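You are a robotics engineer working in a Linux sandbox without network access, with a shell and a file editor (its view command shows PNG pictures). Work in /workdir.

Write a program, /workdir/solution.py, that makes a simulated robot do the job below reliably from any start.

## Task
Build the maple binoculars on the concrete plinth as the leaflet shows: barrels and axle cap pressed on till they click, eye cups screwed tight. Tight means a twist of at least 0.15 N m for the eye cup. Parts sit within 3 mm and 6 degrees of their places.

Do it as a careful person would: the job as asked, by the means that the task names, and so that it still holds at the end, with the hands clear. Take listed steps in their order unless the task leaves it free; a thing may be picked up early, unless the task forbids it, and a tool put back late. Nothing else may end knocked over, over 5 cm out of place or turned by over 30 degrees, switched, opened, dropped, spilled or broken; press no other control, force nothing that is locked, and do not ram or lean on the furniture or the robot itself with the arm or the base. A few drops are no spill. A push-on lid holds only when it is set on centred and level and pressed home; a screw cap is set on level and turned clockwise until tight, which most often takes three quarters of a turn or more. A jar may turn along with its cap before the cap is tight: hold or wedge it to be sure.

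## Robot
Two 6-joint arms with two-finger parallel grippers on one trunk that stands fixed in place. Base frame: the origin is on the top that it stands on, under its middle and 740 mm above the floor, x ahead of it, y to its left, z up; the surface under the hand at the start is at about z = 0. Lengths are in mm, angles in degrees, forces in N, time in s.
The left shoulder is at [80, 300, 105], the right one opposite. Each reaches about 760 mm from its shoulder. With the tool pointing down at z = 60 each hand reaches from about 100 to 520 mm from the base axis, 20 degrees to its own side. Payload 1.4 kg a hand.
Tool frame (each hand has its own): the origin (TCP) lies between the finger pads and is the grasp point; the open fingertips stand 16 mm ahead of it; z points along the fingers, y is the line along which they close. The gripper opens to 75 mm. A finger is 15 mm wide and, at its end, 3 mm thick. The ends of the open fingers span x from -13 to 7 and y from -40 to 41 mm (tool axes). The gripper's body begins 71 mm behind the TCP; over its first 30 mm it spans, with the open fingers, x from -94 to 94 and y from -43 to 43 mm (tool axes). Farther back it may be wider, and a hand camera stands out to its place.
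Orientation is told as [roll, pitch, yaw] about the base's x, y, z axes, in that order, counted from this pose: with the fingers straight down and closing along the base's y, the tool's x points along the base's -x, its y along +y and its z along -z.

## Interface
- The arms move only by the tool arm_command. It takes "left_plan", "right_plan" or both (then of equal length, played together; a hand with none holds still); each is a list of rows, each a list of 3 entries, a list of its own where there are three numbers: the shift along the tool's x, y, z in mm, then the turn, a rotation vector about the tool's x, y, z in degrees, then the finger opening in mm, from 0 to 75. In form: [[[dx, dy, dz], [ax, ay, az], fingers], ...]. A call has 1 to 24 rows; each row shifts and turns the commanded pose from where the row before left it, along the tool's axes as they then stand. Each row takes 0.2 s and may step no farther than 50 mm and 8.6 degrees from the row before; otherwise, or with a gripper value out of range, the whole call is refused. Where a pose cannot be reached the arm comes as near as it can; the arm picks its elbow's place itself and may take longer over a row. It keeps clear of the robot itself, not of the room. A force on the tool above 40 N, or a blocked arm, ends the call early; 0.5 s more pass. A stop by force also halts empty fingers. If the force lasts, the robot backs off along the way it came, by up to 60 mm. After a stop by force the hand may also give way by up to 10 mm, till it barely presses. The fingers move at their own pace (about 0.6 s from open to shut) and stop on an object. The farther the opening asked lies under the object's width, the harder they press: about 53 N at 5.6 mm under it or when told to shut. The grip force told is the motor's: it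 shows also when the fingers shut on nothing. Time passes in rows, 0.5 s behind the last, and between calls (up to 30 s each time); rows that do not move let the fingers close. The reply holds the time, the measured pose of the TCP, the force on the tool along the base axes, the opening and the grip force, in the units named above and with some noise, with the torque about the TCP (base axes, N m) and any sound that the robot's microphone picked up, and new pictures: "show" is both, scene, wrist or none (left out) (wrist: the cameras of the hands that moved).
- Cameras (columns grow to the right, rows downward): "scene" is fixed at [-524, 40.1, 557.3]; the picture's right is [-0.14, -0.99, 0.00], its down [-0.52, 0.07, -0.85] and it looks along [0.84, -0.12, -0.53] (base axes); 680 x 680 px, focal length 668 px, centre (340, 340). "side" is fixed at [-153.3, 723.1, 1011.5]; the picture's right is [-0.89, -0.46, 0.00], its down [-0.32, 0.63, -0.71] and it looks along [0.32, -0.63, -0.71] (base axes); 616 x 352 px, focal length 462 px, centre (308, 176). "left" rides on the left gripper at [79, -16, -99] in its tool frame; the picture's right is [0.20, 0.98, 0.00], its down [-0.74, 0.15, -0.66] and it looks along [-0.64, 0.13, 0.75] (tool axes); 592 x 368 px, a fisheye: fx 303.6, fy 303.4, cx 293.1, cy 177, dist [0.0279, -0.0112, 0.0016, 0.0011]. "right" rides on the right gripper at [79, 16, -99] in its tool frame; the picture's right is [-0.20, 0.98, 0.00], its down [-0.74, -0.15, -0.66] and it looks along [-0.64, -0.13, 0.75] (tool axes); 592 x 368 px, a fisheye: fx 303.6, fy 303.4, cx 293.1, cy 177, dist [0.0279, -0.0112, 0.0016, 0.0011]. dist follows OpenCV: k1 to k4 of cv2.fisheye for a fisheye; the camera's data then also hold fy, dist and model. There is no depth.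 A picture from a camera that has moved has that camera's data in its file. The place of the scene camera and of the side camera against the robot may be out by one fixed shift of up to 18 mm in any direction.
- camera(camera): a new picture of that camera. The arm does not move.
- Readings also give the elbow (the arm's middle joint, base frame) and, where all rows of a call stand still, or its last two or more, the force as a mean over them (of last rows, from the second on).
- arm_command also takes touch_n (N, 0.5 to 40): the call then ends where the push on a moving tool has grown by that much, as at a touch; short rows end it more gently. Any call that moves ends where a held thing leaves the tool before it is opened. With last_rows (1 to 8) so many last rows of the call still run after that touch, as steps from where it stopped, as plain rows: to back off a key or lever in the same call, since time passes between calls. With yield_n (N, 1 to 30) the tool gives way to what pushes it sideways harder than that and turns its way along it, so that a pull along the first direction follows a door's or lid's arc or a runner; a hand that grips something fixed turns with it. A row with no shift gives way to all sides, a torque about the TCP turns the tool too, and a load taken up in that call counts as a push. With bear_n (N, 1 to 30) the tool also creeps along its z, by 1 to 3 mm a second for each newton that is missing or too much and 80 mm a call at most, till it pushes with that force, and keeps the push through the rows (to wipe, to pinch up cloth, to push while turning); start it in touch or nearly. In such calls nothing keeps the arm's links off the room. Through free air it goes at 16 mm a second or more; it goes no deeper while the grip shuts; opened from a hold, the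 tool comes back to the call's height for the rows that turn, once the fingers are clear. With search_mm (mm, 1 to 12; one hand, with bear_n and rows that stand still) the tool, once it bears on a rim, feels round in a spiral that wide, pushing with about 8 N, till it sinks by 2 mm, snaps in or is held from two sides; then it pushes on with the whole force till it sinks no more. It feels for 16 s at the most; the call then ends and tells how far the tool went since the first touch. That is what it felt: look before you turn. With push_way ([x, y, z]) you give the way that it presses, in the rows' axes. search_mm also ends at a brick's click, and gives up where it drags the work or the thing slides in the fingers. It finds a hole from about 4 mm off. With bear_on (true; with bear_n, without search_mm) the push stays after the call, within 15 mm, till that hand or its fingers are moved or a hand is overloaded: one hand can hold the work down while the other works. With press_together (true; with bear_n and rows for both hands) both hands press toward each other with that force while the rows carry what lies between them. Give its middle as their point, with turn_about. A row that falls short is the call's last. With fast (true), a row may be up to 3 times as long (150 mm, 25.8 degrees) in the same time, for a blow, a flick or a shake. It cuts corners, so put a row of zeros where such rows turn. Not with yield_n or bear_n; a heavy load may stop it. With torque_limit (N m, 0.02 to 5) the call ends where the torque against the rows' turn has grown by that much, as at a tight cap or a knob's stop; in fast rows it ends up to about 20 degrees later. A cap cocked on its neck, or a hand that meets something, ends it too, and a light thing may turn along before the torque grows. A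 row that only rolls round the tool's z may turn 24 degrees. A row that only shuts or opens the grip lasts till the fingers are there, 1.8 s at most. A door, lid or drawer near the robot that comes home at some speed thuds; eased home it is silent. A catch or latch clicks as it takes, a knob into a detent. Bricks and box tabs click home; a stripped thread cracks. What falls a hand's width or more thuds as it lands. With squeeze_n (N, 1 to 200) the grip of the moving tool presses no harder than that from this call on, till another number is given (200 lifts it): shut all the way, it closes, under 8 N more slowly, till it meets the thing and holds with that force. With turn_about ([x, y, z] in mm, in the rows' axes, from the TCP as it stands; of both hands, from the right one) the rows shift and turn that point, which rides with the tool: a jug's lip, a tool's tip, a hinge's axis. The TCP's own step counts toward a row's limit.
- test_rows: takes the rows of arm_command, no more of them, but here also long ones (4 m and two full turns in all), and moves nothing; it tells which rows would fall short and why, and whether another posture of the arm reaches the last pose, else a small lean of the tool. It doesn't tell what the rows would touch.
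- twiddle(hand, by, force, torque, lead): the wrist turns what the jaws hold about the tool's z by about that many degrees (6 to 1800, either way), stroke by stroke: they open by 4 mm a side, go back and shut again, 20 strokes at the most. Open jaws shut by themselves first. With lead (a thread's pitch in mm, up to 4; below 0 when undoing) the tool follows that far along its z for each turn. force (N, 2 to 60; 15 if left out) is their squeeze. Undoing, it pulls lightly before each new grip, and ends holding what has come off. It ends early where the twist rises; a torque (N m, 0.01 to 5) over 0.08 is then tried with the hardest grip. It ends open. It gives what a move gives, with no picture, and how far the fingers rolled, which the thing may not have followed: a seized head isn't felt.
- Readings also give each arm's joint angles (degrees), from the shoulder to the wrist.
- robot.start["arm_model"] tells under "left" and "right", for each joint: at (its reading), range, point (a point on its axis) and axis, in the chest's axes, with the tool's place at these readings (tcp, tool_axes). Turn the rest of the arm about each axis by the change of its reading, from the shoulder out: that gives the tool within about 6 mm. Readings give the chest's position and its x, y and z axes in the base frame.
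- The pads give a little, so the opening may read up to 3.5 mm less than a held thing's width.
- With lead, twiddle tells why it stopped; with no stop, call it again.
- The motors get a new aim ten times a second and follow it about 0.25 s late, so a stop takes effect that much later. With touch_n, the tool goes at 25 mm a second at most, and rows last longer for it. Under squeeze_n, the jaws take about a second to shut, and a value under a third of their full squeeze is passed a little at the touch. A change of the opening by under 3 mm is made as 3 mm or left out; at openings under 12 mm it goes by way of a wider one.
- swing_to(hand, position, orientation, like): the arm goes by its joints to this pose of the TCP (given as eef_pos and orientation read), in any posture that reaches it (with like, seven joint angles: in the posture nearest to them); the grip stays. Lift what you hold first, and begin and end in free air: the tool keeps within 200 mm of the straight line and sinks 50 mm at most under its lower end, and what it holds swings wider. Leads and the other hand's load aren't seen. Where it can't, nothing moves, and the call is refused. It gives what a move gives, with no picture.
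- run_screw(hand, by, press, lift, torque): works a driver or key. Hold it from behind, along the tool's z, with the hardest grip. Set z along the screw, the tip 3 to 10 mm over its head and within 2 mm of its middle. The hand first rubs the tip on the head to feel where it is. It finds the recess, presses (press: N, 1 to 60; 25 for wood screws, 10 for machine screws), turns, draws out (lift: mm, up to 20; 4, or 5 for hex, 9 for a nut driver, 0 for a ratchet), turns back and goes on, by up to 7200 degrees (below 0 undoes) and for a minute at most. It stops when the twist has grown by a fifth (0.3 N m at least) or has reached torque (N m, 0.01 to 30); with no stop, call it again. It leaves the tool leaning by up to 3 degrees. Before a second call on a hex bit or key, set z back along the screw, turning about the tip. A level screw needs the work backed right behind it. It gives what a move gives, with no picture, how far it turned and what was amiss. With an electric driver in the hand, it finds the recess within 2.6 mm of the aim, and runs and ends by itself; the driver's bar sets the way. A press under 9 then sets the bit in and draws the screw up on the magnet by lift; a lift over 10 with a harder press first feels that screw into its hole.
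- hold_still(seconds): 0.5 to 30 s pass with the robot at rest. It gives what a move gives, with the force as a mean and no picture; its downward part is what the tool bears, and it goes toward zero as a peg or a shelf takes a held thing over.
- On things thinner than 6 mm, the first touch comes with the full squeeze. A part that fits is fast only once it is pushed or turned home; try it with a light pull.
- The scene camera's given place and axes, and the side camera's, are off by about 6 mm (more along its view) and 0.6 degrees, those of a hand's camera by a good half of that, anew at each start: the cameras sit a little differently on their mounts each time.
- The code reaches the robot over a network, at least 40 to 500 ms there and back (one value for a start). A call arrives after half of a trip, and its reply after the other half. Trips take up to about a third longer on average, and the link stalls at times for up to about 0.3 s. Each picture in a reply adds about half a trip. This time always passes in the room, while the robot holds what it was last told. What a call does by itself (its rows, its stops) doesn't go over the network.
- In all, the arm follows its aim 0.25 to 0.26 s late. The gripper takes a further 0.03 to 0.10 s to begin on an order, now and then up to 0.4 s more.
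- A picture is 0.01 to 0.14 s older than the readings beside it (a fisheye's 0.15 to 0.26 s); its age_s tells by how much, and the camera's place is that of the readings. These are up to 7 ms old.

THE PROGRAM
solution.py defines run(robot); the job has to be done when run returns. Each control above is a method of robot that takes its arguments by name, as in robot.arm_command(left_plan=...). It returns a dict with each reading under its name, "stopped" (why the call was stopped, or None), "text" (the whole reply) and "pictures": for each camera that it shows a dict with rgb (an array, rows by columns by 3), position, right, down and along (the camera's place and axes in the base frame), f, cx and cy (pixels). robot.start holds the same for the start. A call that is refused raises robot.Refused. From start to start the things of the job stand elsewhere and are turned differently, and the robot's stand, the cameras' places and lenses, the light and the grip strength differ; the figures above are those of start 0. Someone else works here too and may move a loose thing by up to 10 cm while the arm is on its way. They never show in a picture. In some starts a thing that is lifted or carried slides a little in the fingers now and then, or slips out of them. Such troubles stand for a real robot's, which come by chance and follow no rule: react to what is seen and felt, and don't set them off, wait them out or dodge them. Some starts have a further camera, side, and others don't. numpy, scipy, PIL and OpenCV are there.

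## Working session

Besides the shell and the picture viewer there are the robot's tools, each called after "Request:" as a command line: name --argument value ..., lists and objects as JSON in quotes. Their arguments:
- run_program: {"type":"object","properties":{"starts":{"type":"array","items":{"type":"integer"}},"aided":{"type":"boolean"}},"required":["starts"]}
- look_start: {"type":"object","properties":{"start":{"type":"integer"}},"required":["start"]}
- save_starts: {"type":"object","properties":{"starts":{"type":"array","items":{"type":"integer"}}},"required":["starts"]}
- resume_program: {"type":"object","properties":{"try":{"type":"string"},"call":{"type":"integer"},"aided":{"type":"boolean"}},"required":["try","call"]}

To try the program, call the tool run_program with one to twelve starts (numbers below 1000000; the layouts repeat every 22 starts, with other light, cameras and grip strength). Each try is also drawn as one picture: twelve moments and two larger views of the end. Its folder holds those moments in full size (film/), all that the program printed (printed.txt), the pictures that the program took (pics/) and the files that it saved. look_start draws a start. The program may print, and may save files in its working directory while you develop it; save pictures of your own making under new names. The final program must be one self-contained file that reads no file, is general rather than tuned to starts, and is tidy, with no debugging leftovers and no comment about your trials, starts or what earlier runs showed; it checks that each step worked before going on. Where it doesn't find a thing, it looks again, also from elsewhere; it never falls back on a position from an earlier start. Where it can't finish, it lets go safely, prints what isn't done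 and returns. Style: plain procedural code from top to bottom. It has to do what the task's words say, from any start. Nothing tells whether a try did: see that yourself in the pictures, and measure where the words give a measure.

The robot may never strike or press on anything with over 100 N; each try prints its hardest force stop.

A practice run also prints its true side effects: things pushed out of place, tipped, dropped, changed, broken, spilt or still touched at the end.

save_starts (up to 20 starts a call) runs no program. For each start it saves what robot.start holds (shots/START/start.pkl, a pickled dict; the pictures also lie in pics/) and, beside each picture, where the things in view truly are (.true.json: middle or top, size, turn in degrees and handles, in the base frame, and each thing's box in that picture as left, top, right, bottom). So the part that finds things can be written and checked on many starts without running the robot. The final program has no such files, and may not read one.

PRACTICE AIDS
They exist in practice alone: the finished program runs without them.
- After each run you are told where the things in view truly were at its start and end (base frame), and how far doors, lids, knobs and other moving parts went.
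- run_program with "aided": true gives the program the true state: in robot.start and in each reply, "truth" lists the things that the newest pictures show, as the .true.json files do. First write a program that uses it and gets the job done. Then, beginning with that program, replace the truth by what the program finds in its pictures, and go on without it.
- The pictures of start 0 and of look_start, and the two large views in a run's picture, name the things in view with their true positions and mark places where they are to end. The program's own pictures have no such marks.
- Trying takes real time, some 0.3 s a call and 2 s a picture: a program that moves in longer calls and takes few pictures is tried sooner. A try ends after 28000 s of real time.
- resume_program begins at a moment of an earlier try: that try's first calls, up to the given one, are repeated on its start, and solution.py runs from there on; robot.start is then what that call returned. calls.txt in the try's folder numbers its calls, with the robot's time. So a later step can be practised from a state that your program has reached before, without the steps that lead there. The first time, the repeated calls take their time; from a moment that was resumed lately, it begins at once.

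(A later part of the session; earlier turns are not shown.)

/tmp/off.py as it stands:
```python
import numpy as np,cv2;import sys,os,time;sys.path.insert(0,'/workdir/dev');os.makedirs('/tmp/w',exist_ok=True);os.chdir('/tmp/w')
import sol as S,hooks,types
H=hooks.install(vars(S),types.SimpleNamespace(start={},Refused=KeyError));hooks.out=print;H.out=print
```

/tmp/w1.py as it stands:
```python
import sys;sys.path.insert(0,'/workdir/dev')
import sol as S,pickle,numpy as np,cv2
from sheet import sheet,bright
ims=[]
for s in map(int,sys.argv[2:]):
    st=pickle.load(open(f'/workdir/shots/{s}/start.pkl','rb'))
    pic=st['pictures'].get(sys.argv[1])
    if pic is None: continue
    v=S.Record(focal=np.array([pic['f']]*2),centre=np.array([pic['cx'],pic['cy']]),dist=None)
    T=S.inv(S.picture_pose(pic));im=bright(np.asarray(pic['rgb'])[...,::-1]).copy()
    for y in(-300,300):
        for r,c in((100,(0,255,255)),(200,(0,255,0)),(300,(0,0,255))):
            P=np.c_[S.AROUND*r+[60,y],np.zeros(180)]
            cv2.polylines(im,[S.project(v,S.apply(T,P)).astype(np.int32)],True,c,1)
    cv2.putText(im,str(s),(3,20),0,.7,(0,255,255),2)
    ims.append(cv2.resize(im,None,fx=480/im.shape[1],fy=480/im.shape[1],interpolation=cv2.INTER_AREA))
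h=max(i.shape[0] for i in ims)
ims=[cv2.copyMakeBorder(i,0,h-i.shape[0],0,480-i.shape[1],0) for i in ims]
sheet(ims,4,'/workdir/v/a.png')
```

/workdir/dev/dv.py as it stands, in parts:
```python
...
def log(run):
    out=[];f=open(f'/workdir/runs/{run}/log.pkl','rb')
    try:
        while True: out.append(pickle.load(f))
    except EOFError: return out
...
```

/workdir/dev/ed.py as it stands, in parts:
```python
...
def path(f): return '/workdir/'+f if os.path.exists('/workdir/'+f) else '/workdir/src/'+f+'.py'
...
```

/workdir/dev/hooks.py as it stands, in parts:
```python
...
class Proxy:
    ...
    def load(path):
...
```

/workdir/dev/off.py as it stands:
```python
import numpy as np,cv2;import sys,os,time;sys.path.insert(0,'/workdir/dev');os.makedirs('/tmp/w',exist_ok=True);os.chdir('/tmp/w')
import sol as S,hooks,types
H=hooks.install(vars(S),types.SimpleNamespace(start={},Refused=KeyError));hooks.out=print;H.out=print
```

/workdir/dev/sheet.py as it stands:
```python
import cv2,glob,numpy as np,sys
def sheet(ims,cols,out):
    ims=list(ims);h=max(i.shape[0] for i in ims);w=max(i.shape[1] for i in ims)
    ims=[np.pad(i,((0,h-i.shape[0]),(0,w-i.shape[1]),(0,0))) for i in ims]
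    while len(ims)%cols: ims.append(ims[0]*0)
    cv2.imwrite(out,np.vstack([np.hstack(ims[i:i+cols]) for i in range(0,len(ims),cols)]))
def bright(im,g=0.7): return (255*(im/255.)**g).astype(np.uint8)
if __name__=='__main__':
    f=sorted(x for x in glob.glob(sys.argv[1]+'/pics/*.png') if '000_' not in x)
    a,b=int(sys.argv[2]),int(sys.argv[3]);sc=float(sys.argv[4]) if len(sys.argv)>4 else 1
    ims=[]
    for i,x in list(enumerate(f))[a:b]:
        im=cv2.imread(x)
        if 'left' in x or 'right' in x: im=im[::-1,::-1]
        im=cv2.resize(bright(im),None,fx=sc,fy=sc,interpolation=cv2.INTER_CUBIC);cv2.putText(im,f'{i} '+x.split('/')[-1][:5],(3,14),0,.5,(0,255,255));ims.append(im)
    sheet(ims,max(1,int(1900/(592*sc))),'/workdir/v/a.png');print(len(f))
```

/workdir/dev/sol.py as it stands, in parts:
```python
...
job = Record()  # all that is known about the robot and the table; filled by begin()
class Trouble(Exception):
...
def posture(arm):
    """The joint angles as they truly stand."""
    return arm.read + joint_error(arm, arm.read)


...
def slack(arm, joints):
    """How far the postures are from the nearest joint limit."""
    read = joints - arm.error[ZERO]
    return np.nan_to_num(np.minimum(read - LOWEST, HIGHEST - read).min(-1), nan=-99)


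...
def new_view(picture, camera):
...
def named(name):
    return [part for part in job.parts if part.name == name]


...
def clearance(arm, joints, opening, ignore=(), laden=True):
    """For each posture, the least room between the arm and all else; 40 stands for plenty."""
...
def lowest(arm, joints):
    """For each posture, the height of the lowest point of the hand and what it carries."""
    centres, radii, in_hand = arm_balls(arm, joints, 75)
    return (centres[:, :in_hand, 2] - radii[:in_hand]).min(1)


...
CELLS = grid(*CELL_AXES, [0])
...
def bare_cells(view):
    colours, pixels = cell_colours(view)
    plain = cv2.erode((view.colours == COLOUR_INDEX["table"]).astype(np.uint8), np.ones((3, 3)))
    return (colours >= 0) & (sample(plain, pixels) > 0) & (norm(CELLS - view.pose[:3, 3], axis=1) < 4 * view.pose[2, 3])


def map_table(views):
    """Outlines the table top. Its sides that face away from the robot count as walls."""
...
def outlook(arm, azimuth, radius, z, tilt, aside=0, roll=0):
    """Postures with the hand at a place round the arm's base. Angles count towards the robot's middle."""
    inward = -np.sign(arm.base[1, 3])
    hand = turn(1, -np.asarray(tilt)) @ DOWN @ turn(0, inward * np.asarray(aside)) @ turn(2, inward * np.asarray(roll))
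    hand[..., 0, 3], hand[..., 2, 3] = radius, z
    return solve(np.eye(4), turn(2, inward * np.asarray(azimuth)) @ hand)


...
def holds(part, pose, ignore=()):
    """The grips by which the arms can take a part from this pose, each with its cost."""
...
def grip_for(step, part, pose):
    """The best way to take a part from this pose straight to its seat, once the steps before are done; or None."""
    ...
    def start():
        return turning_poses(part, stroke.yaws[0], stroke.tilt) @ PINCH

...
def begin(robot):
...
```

View /workdir/v/a.png

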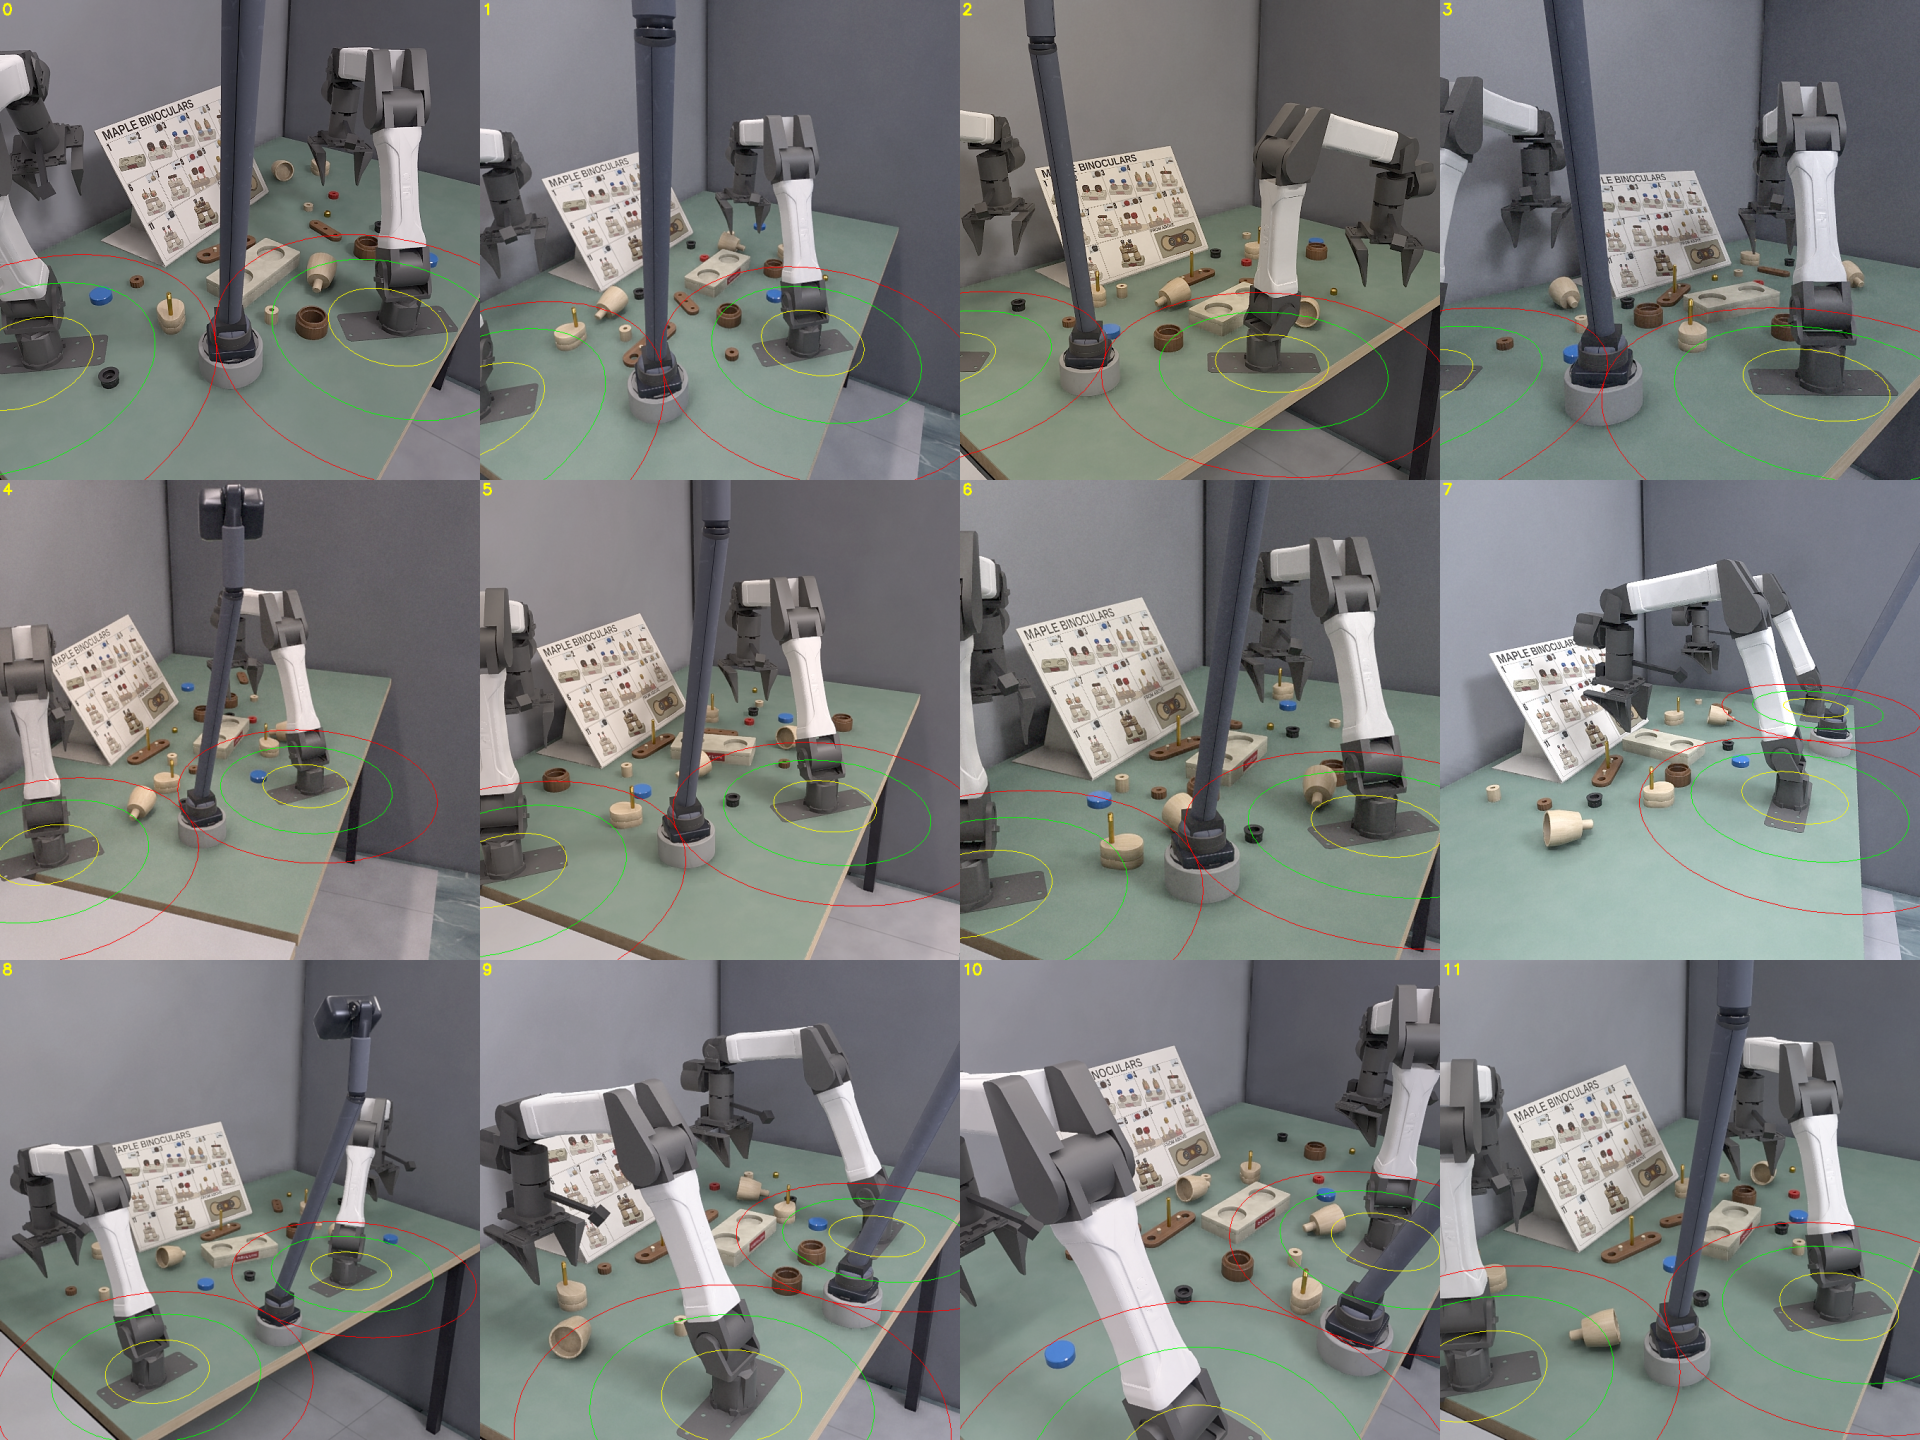

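```bash
cd /workdir; python3 /tmp/w1.py scene 12 13 14 15 16 17 18 19 20 21; cp v/a.png v/b.png; python3 /tmp/w1.py side 0 1 2 3 4 5 6 7 8 9 10 11 12 13 14 15 16 17 18 19 20 21
```

```text
(no output)
```

View /workdir/v/b.png

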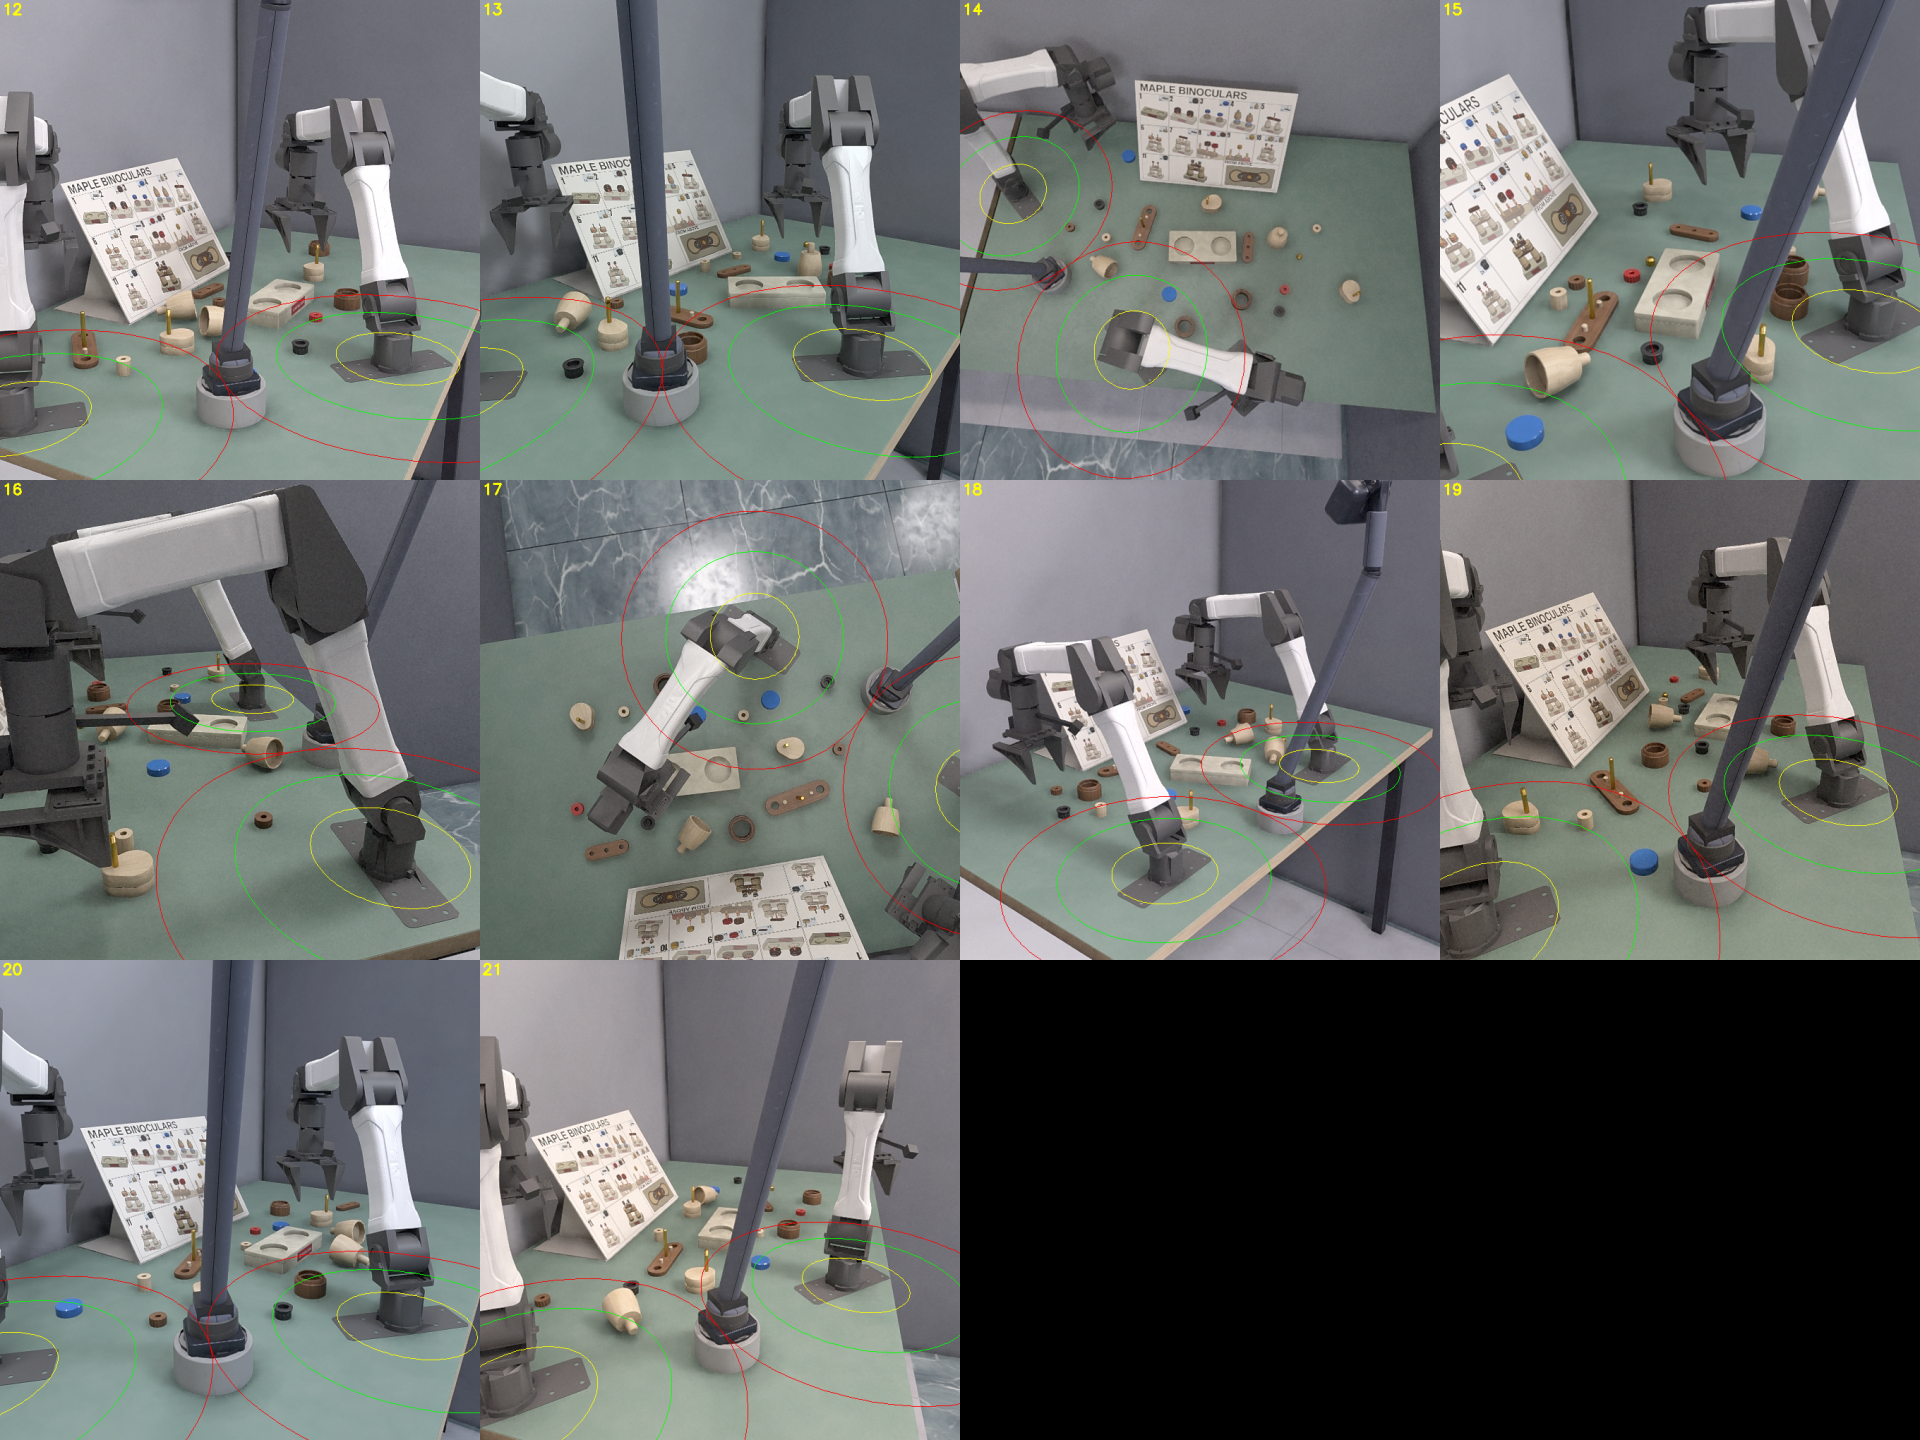

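View /workdir/v/a.png

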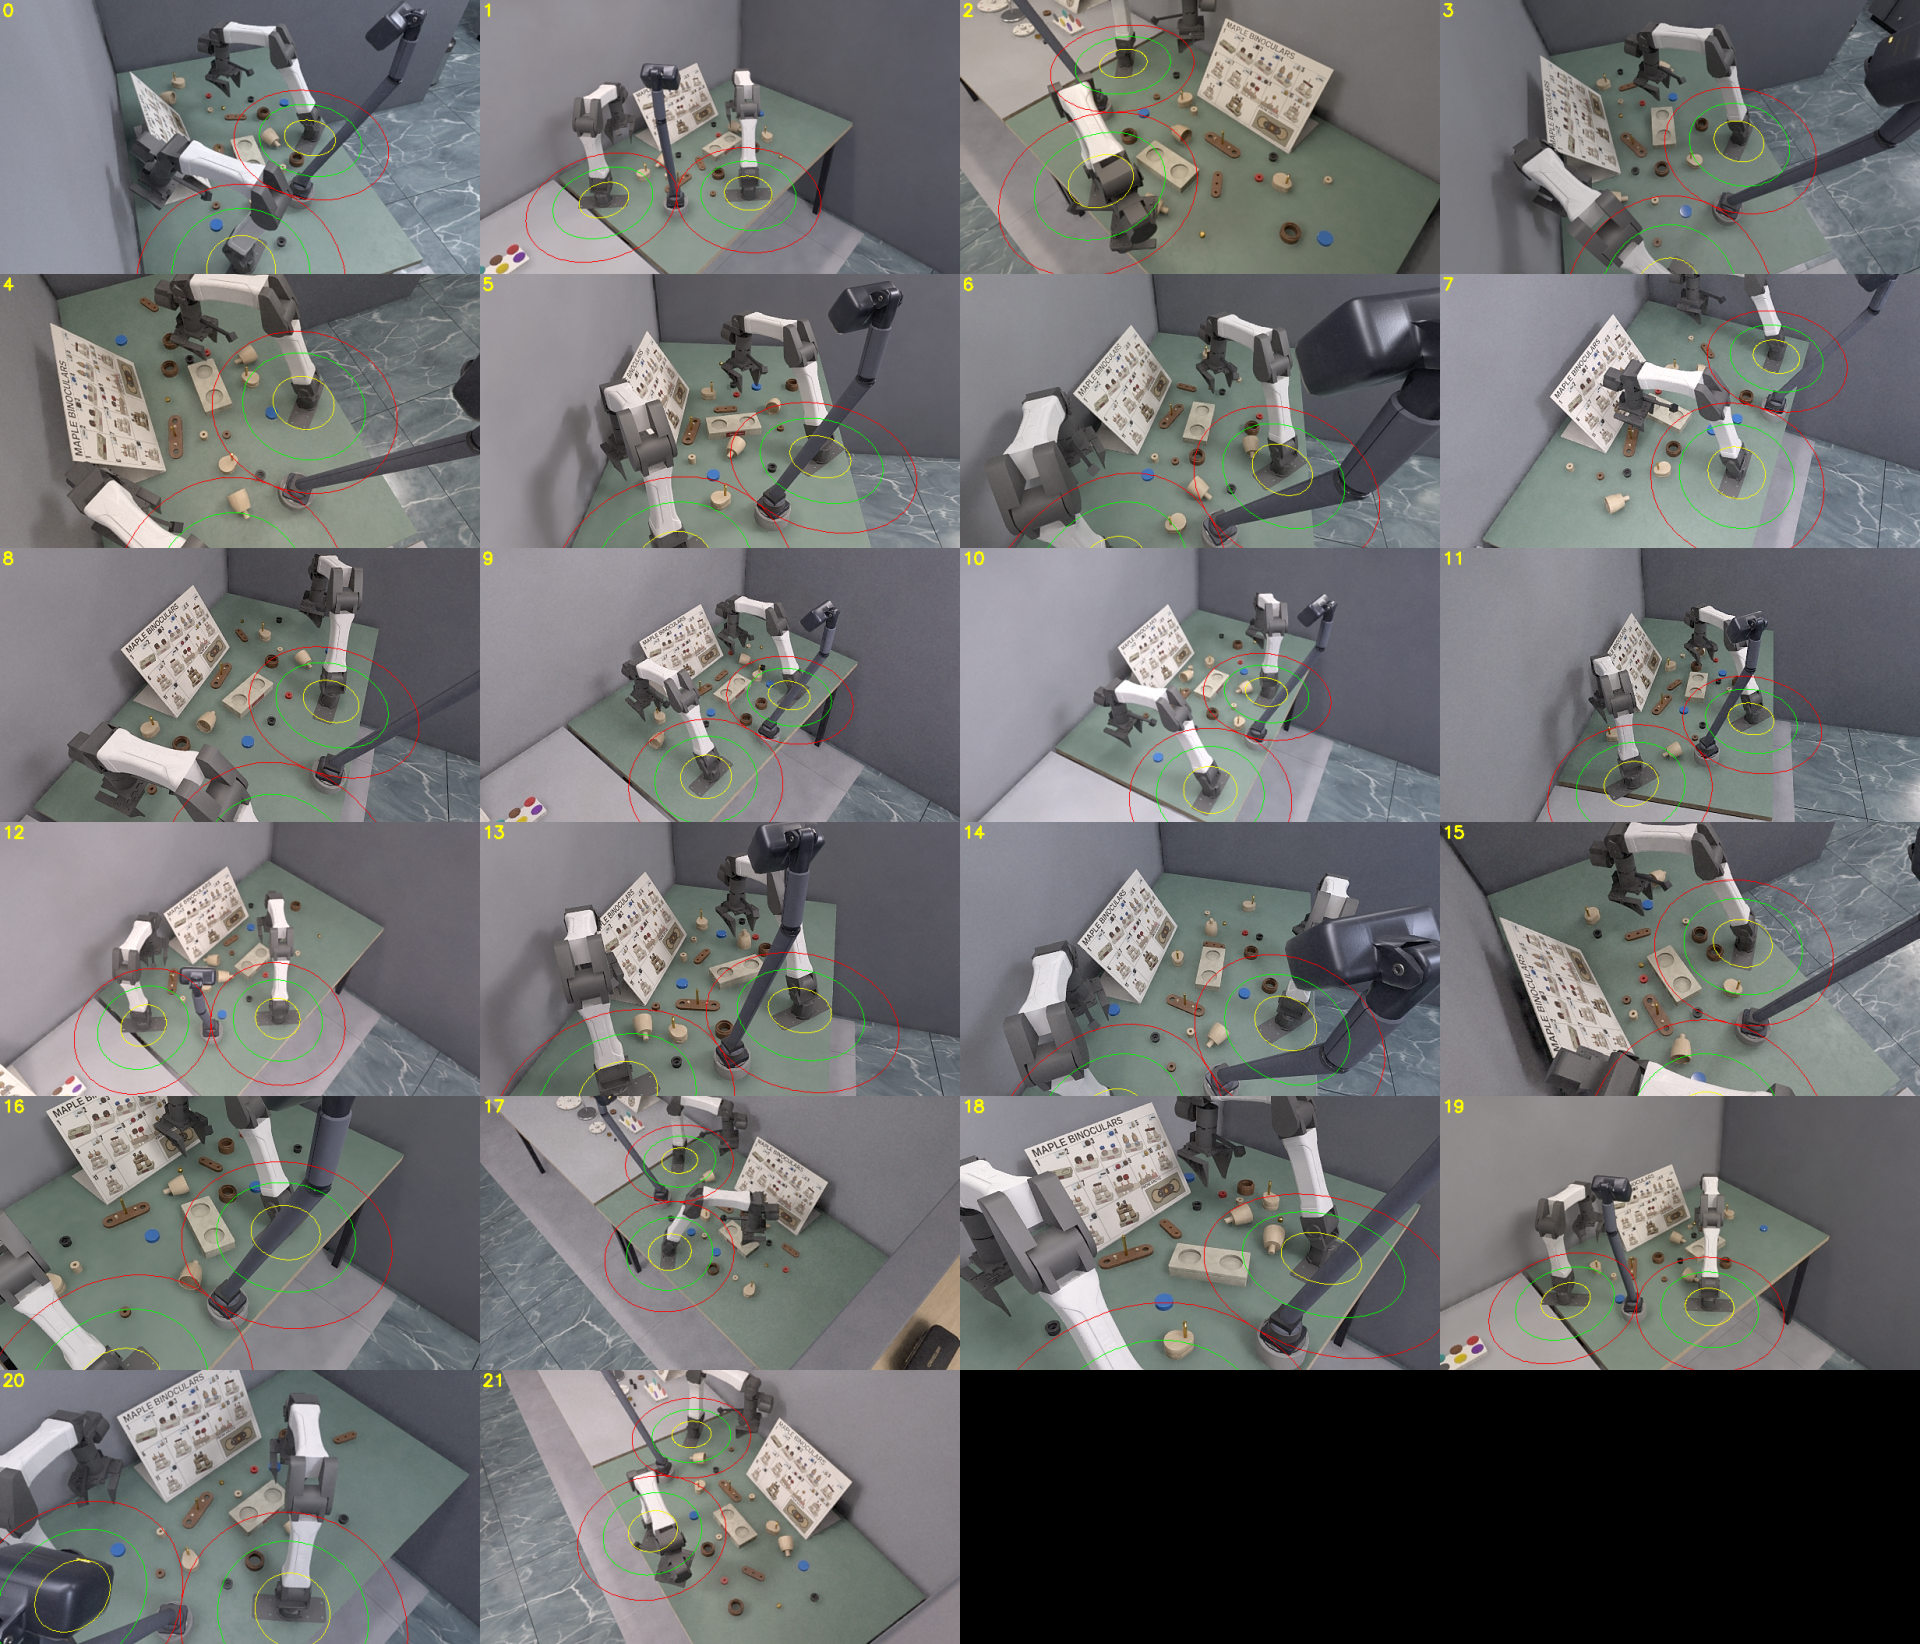

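```bash
cd /workdir; cat > /tmp/w2.py <<'E'
import sys;sys.path.insert(0,'/workdir/dev')
from dv import *
for run in sys.argv[1:]:
  for n,name,kw,r in log(run):
    if n>34: break
    if 'right_joint angles' in r: print(n,name,[k for k in kw if 'plan' in k or k=='camera'],'R',np.delete(r['right_joint angles'],2),r['right_eef_pos'],r['right_force'],'el',r['right_elbow'],'L',np.delete(r['left_joint angles'],2)[:3], r['left_force'])
E
python3 /tmp/w2.py 041_start51
```

```text
1 swing_to [] R [ 0.5 25.6 73.8 80.9 89.1  1.1] [400.3, -293.2, 122.4] [1.3, -0.6, 0.7] el [193.9, -298.9, 342.8] L [ 0.7 24.8 74.4] [0.7, -0.5, 0.4]
2 arm_command ['right_plan'] R [  0.5 -21.  111.6  84.2  90.2   0.2] [209.1, -298.9, 165.5] [-0.8, -1.6, -2.1] el [-15.1, -301.0, 352.0] L [ 0.7 24.8 74.4] [0.3, -1.0, 0.0]
3 swing_to [] R [  0.5 -21.  111.6  84.2  90.2   0.2] [209.1, -298.9, 165.5] [-0.6, -1.1, -2.0] el [-15.1, -301.0, 352.0] L [ 0.8 24.8 74.4] [-0.2, -0.2, -0.1]
4 arm_command ['left_plan'] R [  0.5 -21.  111.6  84.2  90.2   0.2] [209.3, -298.9, 165.7] [-0.9, 0.0, -2.0] el [-15.1, -301.0, 352.0] L [  0.8 -20.9 111.6] [-0.2, 0.3, -1.3]
5 arm_command ['right_plan'] R [ 46.  -24.3 108.2  76.7 102.3  20.9] [206.1, -177.6, 191.5] [-1.4, -0.7, -0.9] el [-1.8, -363.9, 346.0] L [  0.8 -20.9 111.6] [-0.5, -0.1, -0.6]
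7 swing_to [] R [ 46.1 -24.3 108.1  76.7 102.3  20.9] [206.0, -177.5, 191.6] [-0.8, -0.6, -0.9] el [-1.0, -364.0, 346.0] L [  0.8 -20.9 111.6] [-0.4, 0.7, -1.0]
8 arm_command ['right_plan'] R [ 68.2 -25.  107.6  71.3  74.6  -1.1] [96.6, -91.3, 205.6] [-0.1, 0.5, 1.2] el [26.2, -385.0, 344.0] L [  0.8 -20.9 111.6] [-0.9, 0.8, -1.4]
10 arm_command ['right_plan'] R [ 56.5 -30.4 106.4  67.1 108.4  47. ] [205.5, -119.4, 239.0] [-0.6, -0.1, -0.7] el [-3.0, -395.0, 333.1] L [  0.8 -20.9 111.5] [-0.9, 0.7, -1.6]
12 swing_to [] R [ 56.6 -30.4 106.4  67.1 108.4  47. ] [205.3, -119.3, 239.1] [0.2, 0.0, -1.0] el [-3.0, -395.0, 333.1] L [  0.8 -20.9 111.5] [-0.7, 0.7, -0.7]
13 arm_command ['right_plan'] R [ -2.6 -27.  105.2  68.8  93.4 -17.2] [281.5, -332.7, 225.7] [-2.7, 2.5, -6.2] el [-40.0, -295.9, 340.1] L [  0.8 -20.9 111.5] [-1.5, -0.1, -1.1]
14 arm_command ['right_plan'] R [ -2.5 -27.1 105.2  68.7  93.5 -17.1] [281.5, -332.8, 225.9] [0.0, 1.0, 0.1] el [-40.0, -295.9, 340.1] L [  0.8 -20.9 111.5] [-0.3, -0.2, -1.0]
16 arm_command ['right_plan'] R [-24.9 -22.1 108.1  76.3  97.4  27.2] [238.0, -384.2, 184.6] [10.4, 27.3, 9.3] el [-12.1, -266.9, 350.0] L [  0.8 -20.9 111.5] [-0.2, 0.6, 0.0]
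18 swing_to [] R [-23.5 -22.2 108.   76.4  96.4  27.2] [241.0, -377.2, 185.6] [-0.7, -0.8, -0.4] el [-12.8, -268.1, 349.1] L [  0.8 -20.9 111.5] [-0.3, 0.4, -0.3]
19 arm_command ['right_plan'] R [-35.5 -22.4 109.7  84.9  85.3   1.9] [191.2, -374.9, 177.1] [6.9, 18.0, 2.2] el [-6.1, -253.0, 348.7] L [  0.9 -20.9 111.5] [-0.7, 1.3, -0.3]
20 arm_command ['left_plan'] R [-35.6 -22.4 109.7  84.9  85.3   1.9] [191.1, -374.9, 177.1] [6.7, 17.4, 1.8] el [-6.1, -253.0, 348.7] L [ 46.1 -24.5 107.9] [0.5, 1.2, 0.0]
22 swing_to [] R [-35.6 -22.4 109.7  84.9  85.3   1.9] [191.1, -374.9, 177.1] [6.2, 17.9, 2.7] el [-6.1, -253.0, 348.7] L [ 46.1 -24.5 107.9] [0.2, 0.3, -1.6]
23 arm_command ['left_plan'] R [-35.6 -22.4 109.7  84.9  85.3   1.9] [191.1, -375.0, 177.1] [6.8, 17.3, 1.7] el [-6.1, -253.0, 348.7] L [ 68.1 -24.  109.3] [1.2, 1.5, -1.8]
25 arm_command ['left_plan'] R [-35.6 -22.4 109.7  84.9  85.3   1.8] [191.0, -375.0, 177.1] [5.9, 17.9, 1.3] el [-6.1, -253.0, 348.7] L [ 56.8 -30.  108.3] [-1.3, -1.6, 1.7]
27 swing_to [] R [-35.6 -22.4 109.7  84.9  85.3   1.8] [191.0, -375.0, 177.1] [6.3, 18.4, 1.5] el [-6.1, -253.0, 348.7] L [ 56.8 -30.  108.3] [-1.3, -0.6, -0.3]
28 arm_command ['left_plan'] R [-35.6 -22.4 109.7  84.9  85.3   1.8] [190.9, -375.0, 177.1] [6.4, 17.1, 2.5] el [-6.1, -253.0, 348.7] L [ -3.6 -27.3 106.6] [1.0, -2.3, -2.3]
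29 arm_command ['left_plan'] R [-35.6 -22.4 109.7  84.9  85.3   1.8] [190.9, -375.0, 177.1] [5.8, 17.3, 0.8] el [-6.1, -253.0, 348.7] L [ -3.5 -27.3 106.5] [1.2, 0.2, -0.8]
31 arm_command ['left_plan'] R [-35.6 -22.4 109.7  84.9  85.3   1.8] [190.9, -375.0, 177.1] [6.5, 17.6, 2.4] el [-6.1, -253.0, 348.7] L [  0.6 -21.2 113.2] [0.6, -1.4, -0.2]
32 arm_command ['right_plan'] R [  0.9 -20.8 108.5  84.2  90.2   2.9] [218.7, -295.9, 177.3] [-0.5, 0.8, -0.8] el [-13.9, -301.2, 352.0] L [  0.6 -21.3 113.2] [1.1, -0.2, -0.8]
33 swing_to [] R [  0.9 -20.8 108.5  84.2  90.2   2.9] [218.7, -295.9, 177.3] [-0.1, 0.3, -0.6] el [-13.9, -301.2, 352.0] L [  0.6 -21.3 113.2] [-0.4, -0.8, -0.9]
34 arm_command ['left_plan'] R [  0.9 -20.8 108.5  84.2  90.2   2.9] [218.7, -295.9, 177.3] [0.5, 0.7, 0.2] el [-13.9, -301.2, 352.0] L [-19.9  20.7  91.2] [-1.5, -1.2, 0.1]
```

```bash
cd /workdir; cat > /tmp/w3.py <<'E'
import sys,os;sys.path.insert(0,'/workdir/dev')
import sol as S,pickle,numpy as np,cv2,types
from sheet import sheet,bright
np.set_printoptions(precision=0,suppress=True,linewidth=200)
PL=((25, 175, 160, 5, 0, 0), (40, 190, 190, 20, 10, 15), (60, 165, 150, 0, 0, -15),
                  (80, 200, 200, 25, -10, 10), (50, 215, 230, 35, 15, 40), (30, 160, 150, 0, -20, -35),
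                  (5, 140, 135, -10, 0, 0), (-10, 210, 220, 30, 0, -25), (-40, 170, 170, 10, 15, 20))
S.OWN_CIRCLE=190
ims=[]
for s in map(int,sys.argv[1:]):
    st=pickle.load(open(f'/workdir/shots/{s}/start.pkl','rb'))
    S.begin(types.SimpleNamespace(start=st,Refused=KeyError));job=S.job
    for a in job.arms.values(): a.rest=np.r_[S.posture(a)[0], S.outlook(a, 0, 150, 165, 5)[1:]]
    old={a.name:S.clearance(a,S.outlook(a,*np.array(PL).T),75) for a in job.arms.values()}
    if s==int(sys.argv[1]):
        for a in job.arms.values(): g=S.outlook(a,*np.array(PL).T);print(old[a.name],S.slack(a,g),S.lowest(a,g),'park',S.clearance(a,S.outlook(a,np.array([0,-20,-40,20]),150,165,5),75))
    im=np.zeros(S.MAP_SHAPE+(3,),np.uint8)
    for use in(('scene',),('scene','side')):
        fixed=[S.new_view(p,n) for n,p in st['pictures'].items() if n in use]
        S.map_table(fixed)
        t=''
        for a in job.arms.values():
            c=S.clearance(a,S.outlook(a,*np.array(PL).T),75);t+=' %s '%a.name[0]+''.join('.' if o<=14 else '+' if x>14 else 'X' for o,x in zip(old[a.name],c))+' park %3.0f J1 %4.0f'%(S.clearance(a,S.outlook(a,0,150,165,5)[None],75)[0],S.posture(a)[0])
        print(s,len(use),t)
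        im[...,len(use)]=90*((job.walls[:,2]-S.CELLS[:,:2]@job.walls[:,:2].T).min(1)>0).reshape(S.MAP_SHAPE)+120*np.any([S.bare_cells(v) for v in fixed],0).reshape(S.MAP_SHAPE)
    im=cv2.resize(im,None,fx=2,fy=2)
    for y in(-300,300): cv2.circle(im,(int((y+1000)/4),int(360/4)),int(190/4),(255,255,255))
    im=im[::-1,::-1].copy();cv2.putText(im,str(s),(3,20),0,.7,(0,255,255),2);ims.append(cv2.resize(im,None,fx=.65,fy=.65))
sheet(ims,6,'/workdir/v/a.png')
E
python3 /tmp/w3.py $(seq 0 21)
```

```text
[-112.  -79. -116.  -78.  -75. -107. -119.  -76.  -92.] [ 7. 11.  5. 14. 17.  2.  2. 16.  6.] [144. 170. 134. 174. 206. 123. 118. 195. 146.] park [-87. -87. -87. -87.]
[-112.  -79. -116.  -78.  -75. -107. -119.  -76.  -92.] [ 7. 11.  5. 14. 17.  2.  2. 16.  6.] [144. 170. 134. 174. 206. 123. 118. 195. 146.] park [-87. -87. -87. -87.]
0 1  r ......... park  29 J1    1 l ......... park -31 J1   -1
0 2  r ......... park  29 J1    1 l ......... park  29 J1   -1
1 1  r ......... park  32 J1    1 l ......... park -23 J1  -11
1 2  r ......... park  32 J1    1 l ......... park -22 J1  -11
2 1  r ......... park  29 J1  -56 l ......... park   5 J1  -11
2 2  r ......... park  29 J1  -56 l ......... park  29 J1  -11
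3 1  r ......... park  29 J1    1 l ......... park  21 J1  -12
3 2  r ......... park  29 J1    1 l ......... park  21 J1  -12
4 1  r ......... park  31 J1    1 l ......... park -87 J1  -11
4 2  r ......... park  31 J1    1 l ......... park -87 J1  -11
5 1  r ......... park  31 J1    1 l ......... park -58 J1  -11
5 2  r ......... park  31 J1    1 l ......... park  31 J1  -11
6 1  r ......... park  31 J1    1 l ......... park -53 J1  -11
6 2  r ......... park  31 J1    1 l ......... park -51 J1  -11
7 1  r ......... park -19 J1    0 l ......... park  31 J1   -1
7 2  r ......... park  32 J1    0 l ......... park  31 J1   -1
8 1  r ......... park  30 J1  -62 l ......... park  31 J1   -1
8 2  r ......... park  30 J1  -62 l ......... park  31 J1   -1
9 1  r ......... park  31 J1    1 l ......... park  30 J1   -1
9 2  r ......... park  31 J1    1 l ......... park  30 J1   -1
10 1  r ......... park  30 J1  -56 l ......... park  31 J1   -1
10 2  r ......... park  30 J1  -56 l ......... park  31 J1   -1
11 1  r ......... park  30 J1    0 l ......... park -53 J1  -11
11 2  r ......... park  30 J1    0 l ......... park  30 J1  -11
12 1  r ......... park  31 J1    1 l ......... park -62 J1  -11
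12 2  r ......... park  31 J1    1 l ......... park -35 J1  -11
13 1  r ......... park  31 J1    0 l ......... park -11 J1  -11
13 2  r ......... park  31 J1    0 l ......... park  31 J1  -11
14 1  r ......... park  29 J1  -58 l ......... park  30 J1  -11
14 2  r ......... park  29 J1  -58 l ......... park  30 J1  -11
15 1  r ......... park  31 J1    1 l ......... park -87 J1   -1
15 2  r ......... park  31 J1    1 l ......... park -87 J1   -1
16 1  r ......... park  30 J1    1 l ......... park  31 J1   -0
16 2  r ......... park  30 J1    1 l ......... park  31 J1   -0
17 1  r ......... park  31 J1    0 l ......... park -19 J1  -11
17 2  r ......... park  31 J1    0 l ......... park  31 J1  -11
18 1  r ......... park  32 J1    1 l ......... park  31 J1   -1
18 2  r ......... park  32 J1    1 l ......... park  31 J1   -1
19 1  r ......... park  20 J1    0 l ......... park -61 J1  -11
19 2  r ......... park  31 J1    0 l ......... park -12 J1  -11
20 1  r ......... park  31 J1    1 l ......... park -49 J1  -11
20 2  r ......... park  31 J1    1 l ......... park  31 J1  -11
21 1  r ......... park  31 J1  -54 l ......... park -53 J1  -11
21 2  r ......... park  31 J1  -54 l ......... park  31 J1  -11
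```

```bash
cd /workdir; cat > /tmp/w4.py <<'E'
exec(open('/tmp/off.py').read())
import glob
np.set_printoptions(precision=0,suppress=True,linewidth=200)
done=set()
for d in sorted(glob.glob('/workdir/runs/03[6-9]_*')+glob.glob('/workdir/runs/04*'))[::-1]:
    s=int(d.split('start')[1])%22
    f=sorted(glob.glob(d+'/st/*'))
    if s in done or not f: continue
    done.add(s)
    H.load(f[0].split('runs/')[1]);job=S.job
    if not job.steps: continue
    res={}
    for oc in(300,190):
        S.OWN_CIRCLE=oc;c=[]
        for step in job.steps:
            for p in S.named(step.name):
                w=S.holds(p,p.pose);c.append(min([x.cost.min() for x in w],default=99))
                g=S.grip_for(step,p,p.pose);c.append(g.cost if g else 99)
        res[oc]=np.array(c)
        t=[S.clearance(a,S.outlook(a,np.array([0,20,-20]),150,165,5),75) for a in job.arms.values()]
    dd=res[190]-res[300]
    near=[(job.walls[:,2]-job.walls[:,:2]@a.base[:2,3]).min() for a in job.arms.values()]
    print(s,d[-11:],'near',np.array(near),'park',t,'worse',dd[dd>.5].round(1),flush=True)
E
python3 /tmp/w4.py 2>&1 | tail -30
```

```text
9 041_start53 near [422. 225.] park [array([31., 31., 31.]), array([31., 31., 31.])] worse []
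8 041_start52 near [522.  93.] park [array([31., 31., 31.]), array([ 31.,  31., -15.])] worse []
7 041_start51 near [143. 509.] park [array([30., 30.,  5.]), array([31., 31., 31.])] worse []
6 041_start50 near [591. 215.] park [array([29., 29., 29.]), array([29., 29., 27.])] worse []
5 041_start49 near [567. 231.] park [array([31., 31., 31.]), array([30., 30., 30.])] worse []
4 041_start48 near [583. 223.] park [array([32., 32., 32.]), array([31., 31., 31.])] worse []
3 041_start47 near [591. 215.] park [array([29., 29., 29.]), array([29., 29., 29.])] worse []
2 041_start46 near [583. 223.] park [array([31., 31., 31.]), array([31., 31., 31.])] worse []
1 041_start45 near [504. 223.] park [array([29., 29., 29.]), array([30., 30., 30.])] worse []
0 041_start44 near [519. 283.] park [array([30., 30., 30.]), array([30., 30., 30.])] worse []
21 040_start65 near [591. 215.] park [array([30., 30., 30.]), array([31., 31., 30.])] worse []
19 040_start63 near [583. 223.] park [array([30., 30., 30.]), array([30., 30., 30.])] worse []
14 040_start58 near [583. 223.] park [array([29., 29., 29.]), array([30., 30., 30.])] worse []
13 040_start57 near [551. 247.] park [array([29., 29., 29.]), array([30., 30., 30.])] worse []
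12 040_start56 near [591. 223.] park [array([31., 31., 31.]), array([31., 31., 31.])] worse []
18 039_start40 near [415. 235.] park [array([32., 32., 32.]), array([32., 32., 32.])] worse []
17 039_start39 near [583. 223.] park [array([31., 31., 31.]), array([30., 30., 30.])] worse []
15 039_start37 near [519. 286.] park [array([32., 32., 32.]), array([30., 30., 30.])] worse []
10 039_start32 near [522. 110.] park [array([31., 31., 31.]), array([ 31.,  31., -19.])] worse []
20 039_start20 near [583. 215.] park [array([31., 31., 31.]), array([31., 31., 31.])] worse []
16 038_start38 near [520. 115.] park [array([30., 30., 30.]), array([ 30.,  30., -18.])] worse []
11 038_start33 near [591. 223.] park [array([31., 31., 31.]), array([30., 30., 26.])] worse []
```

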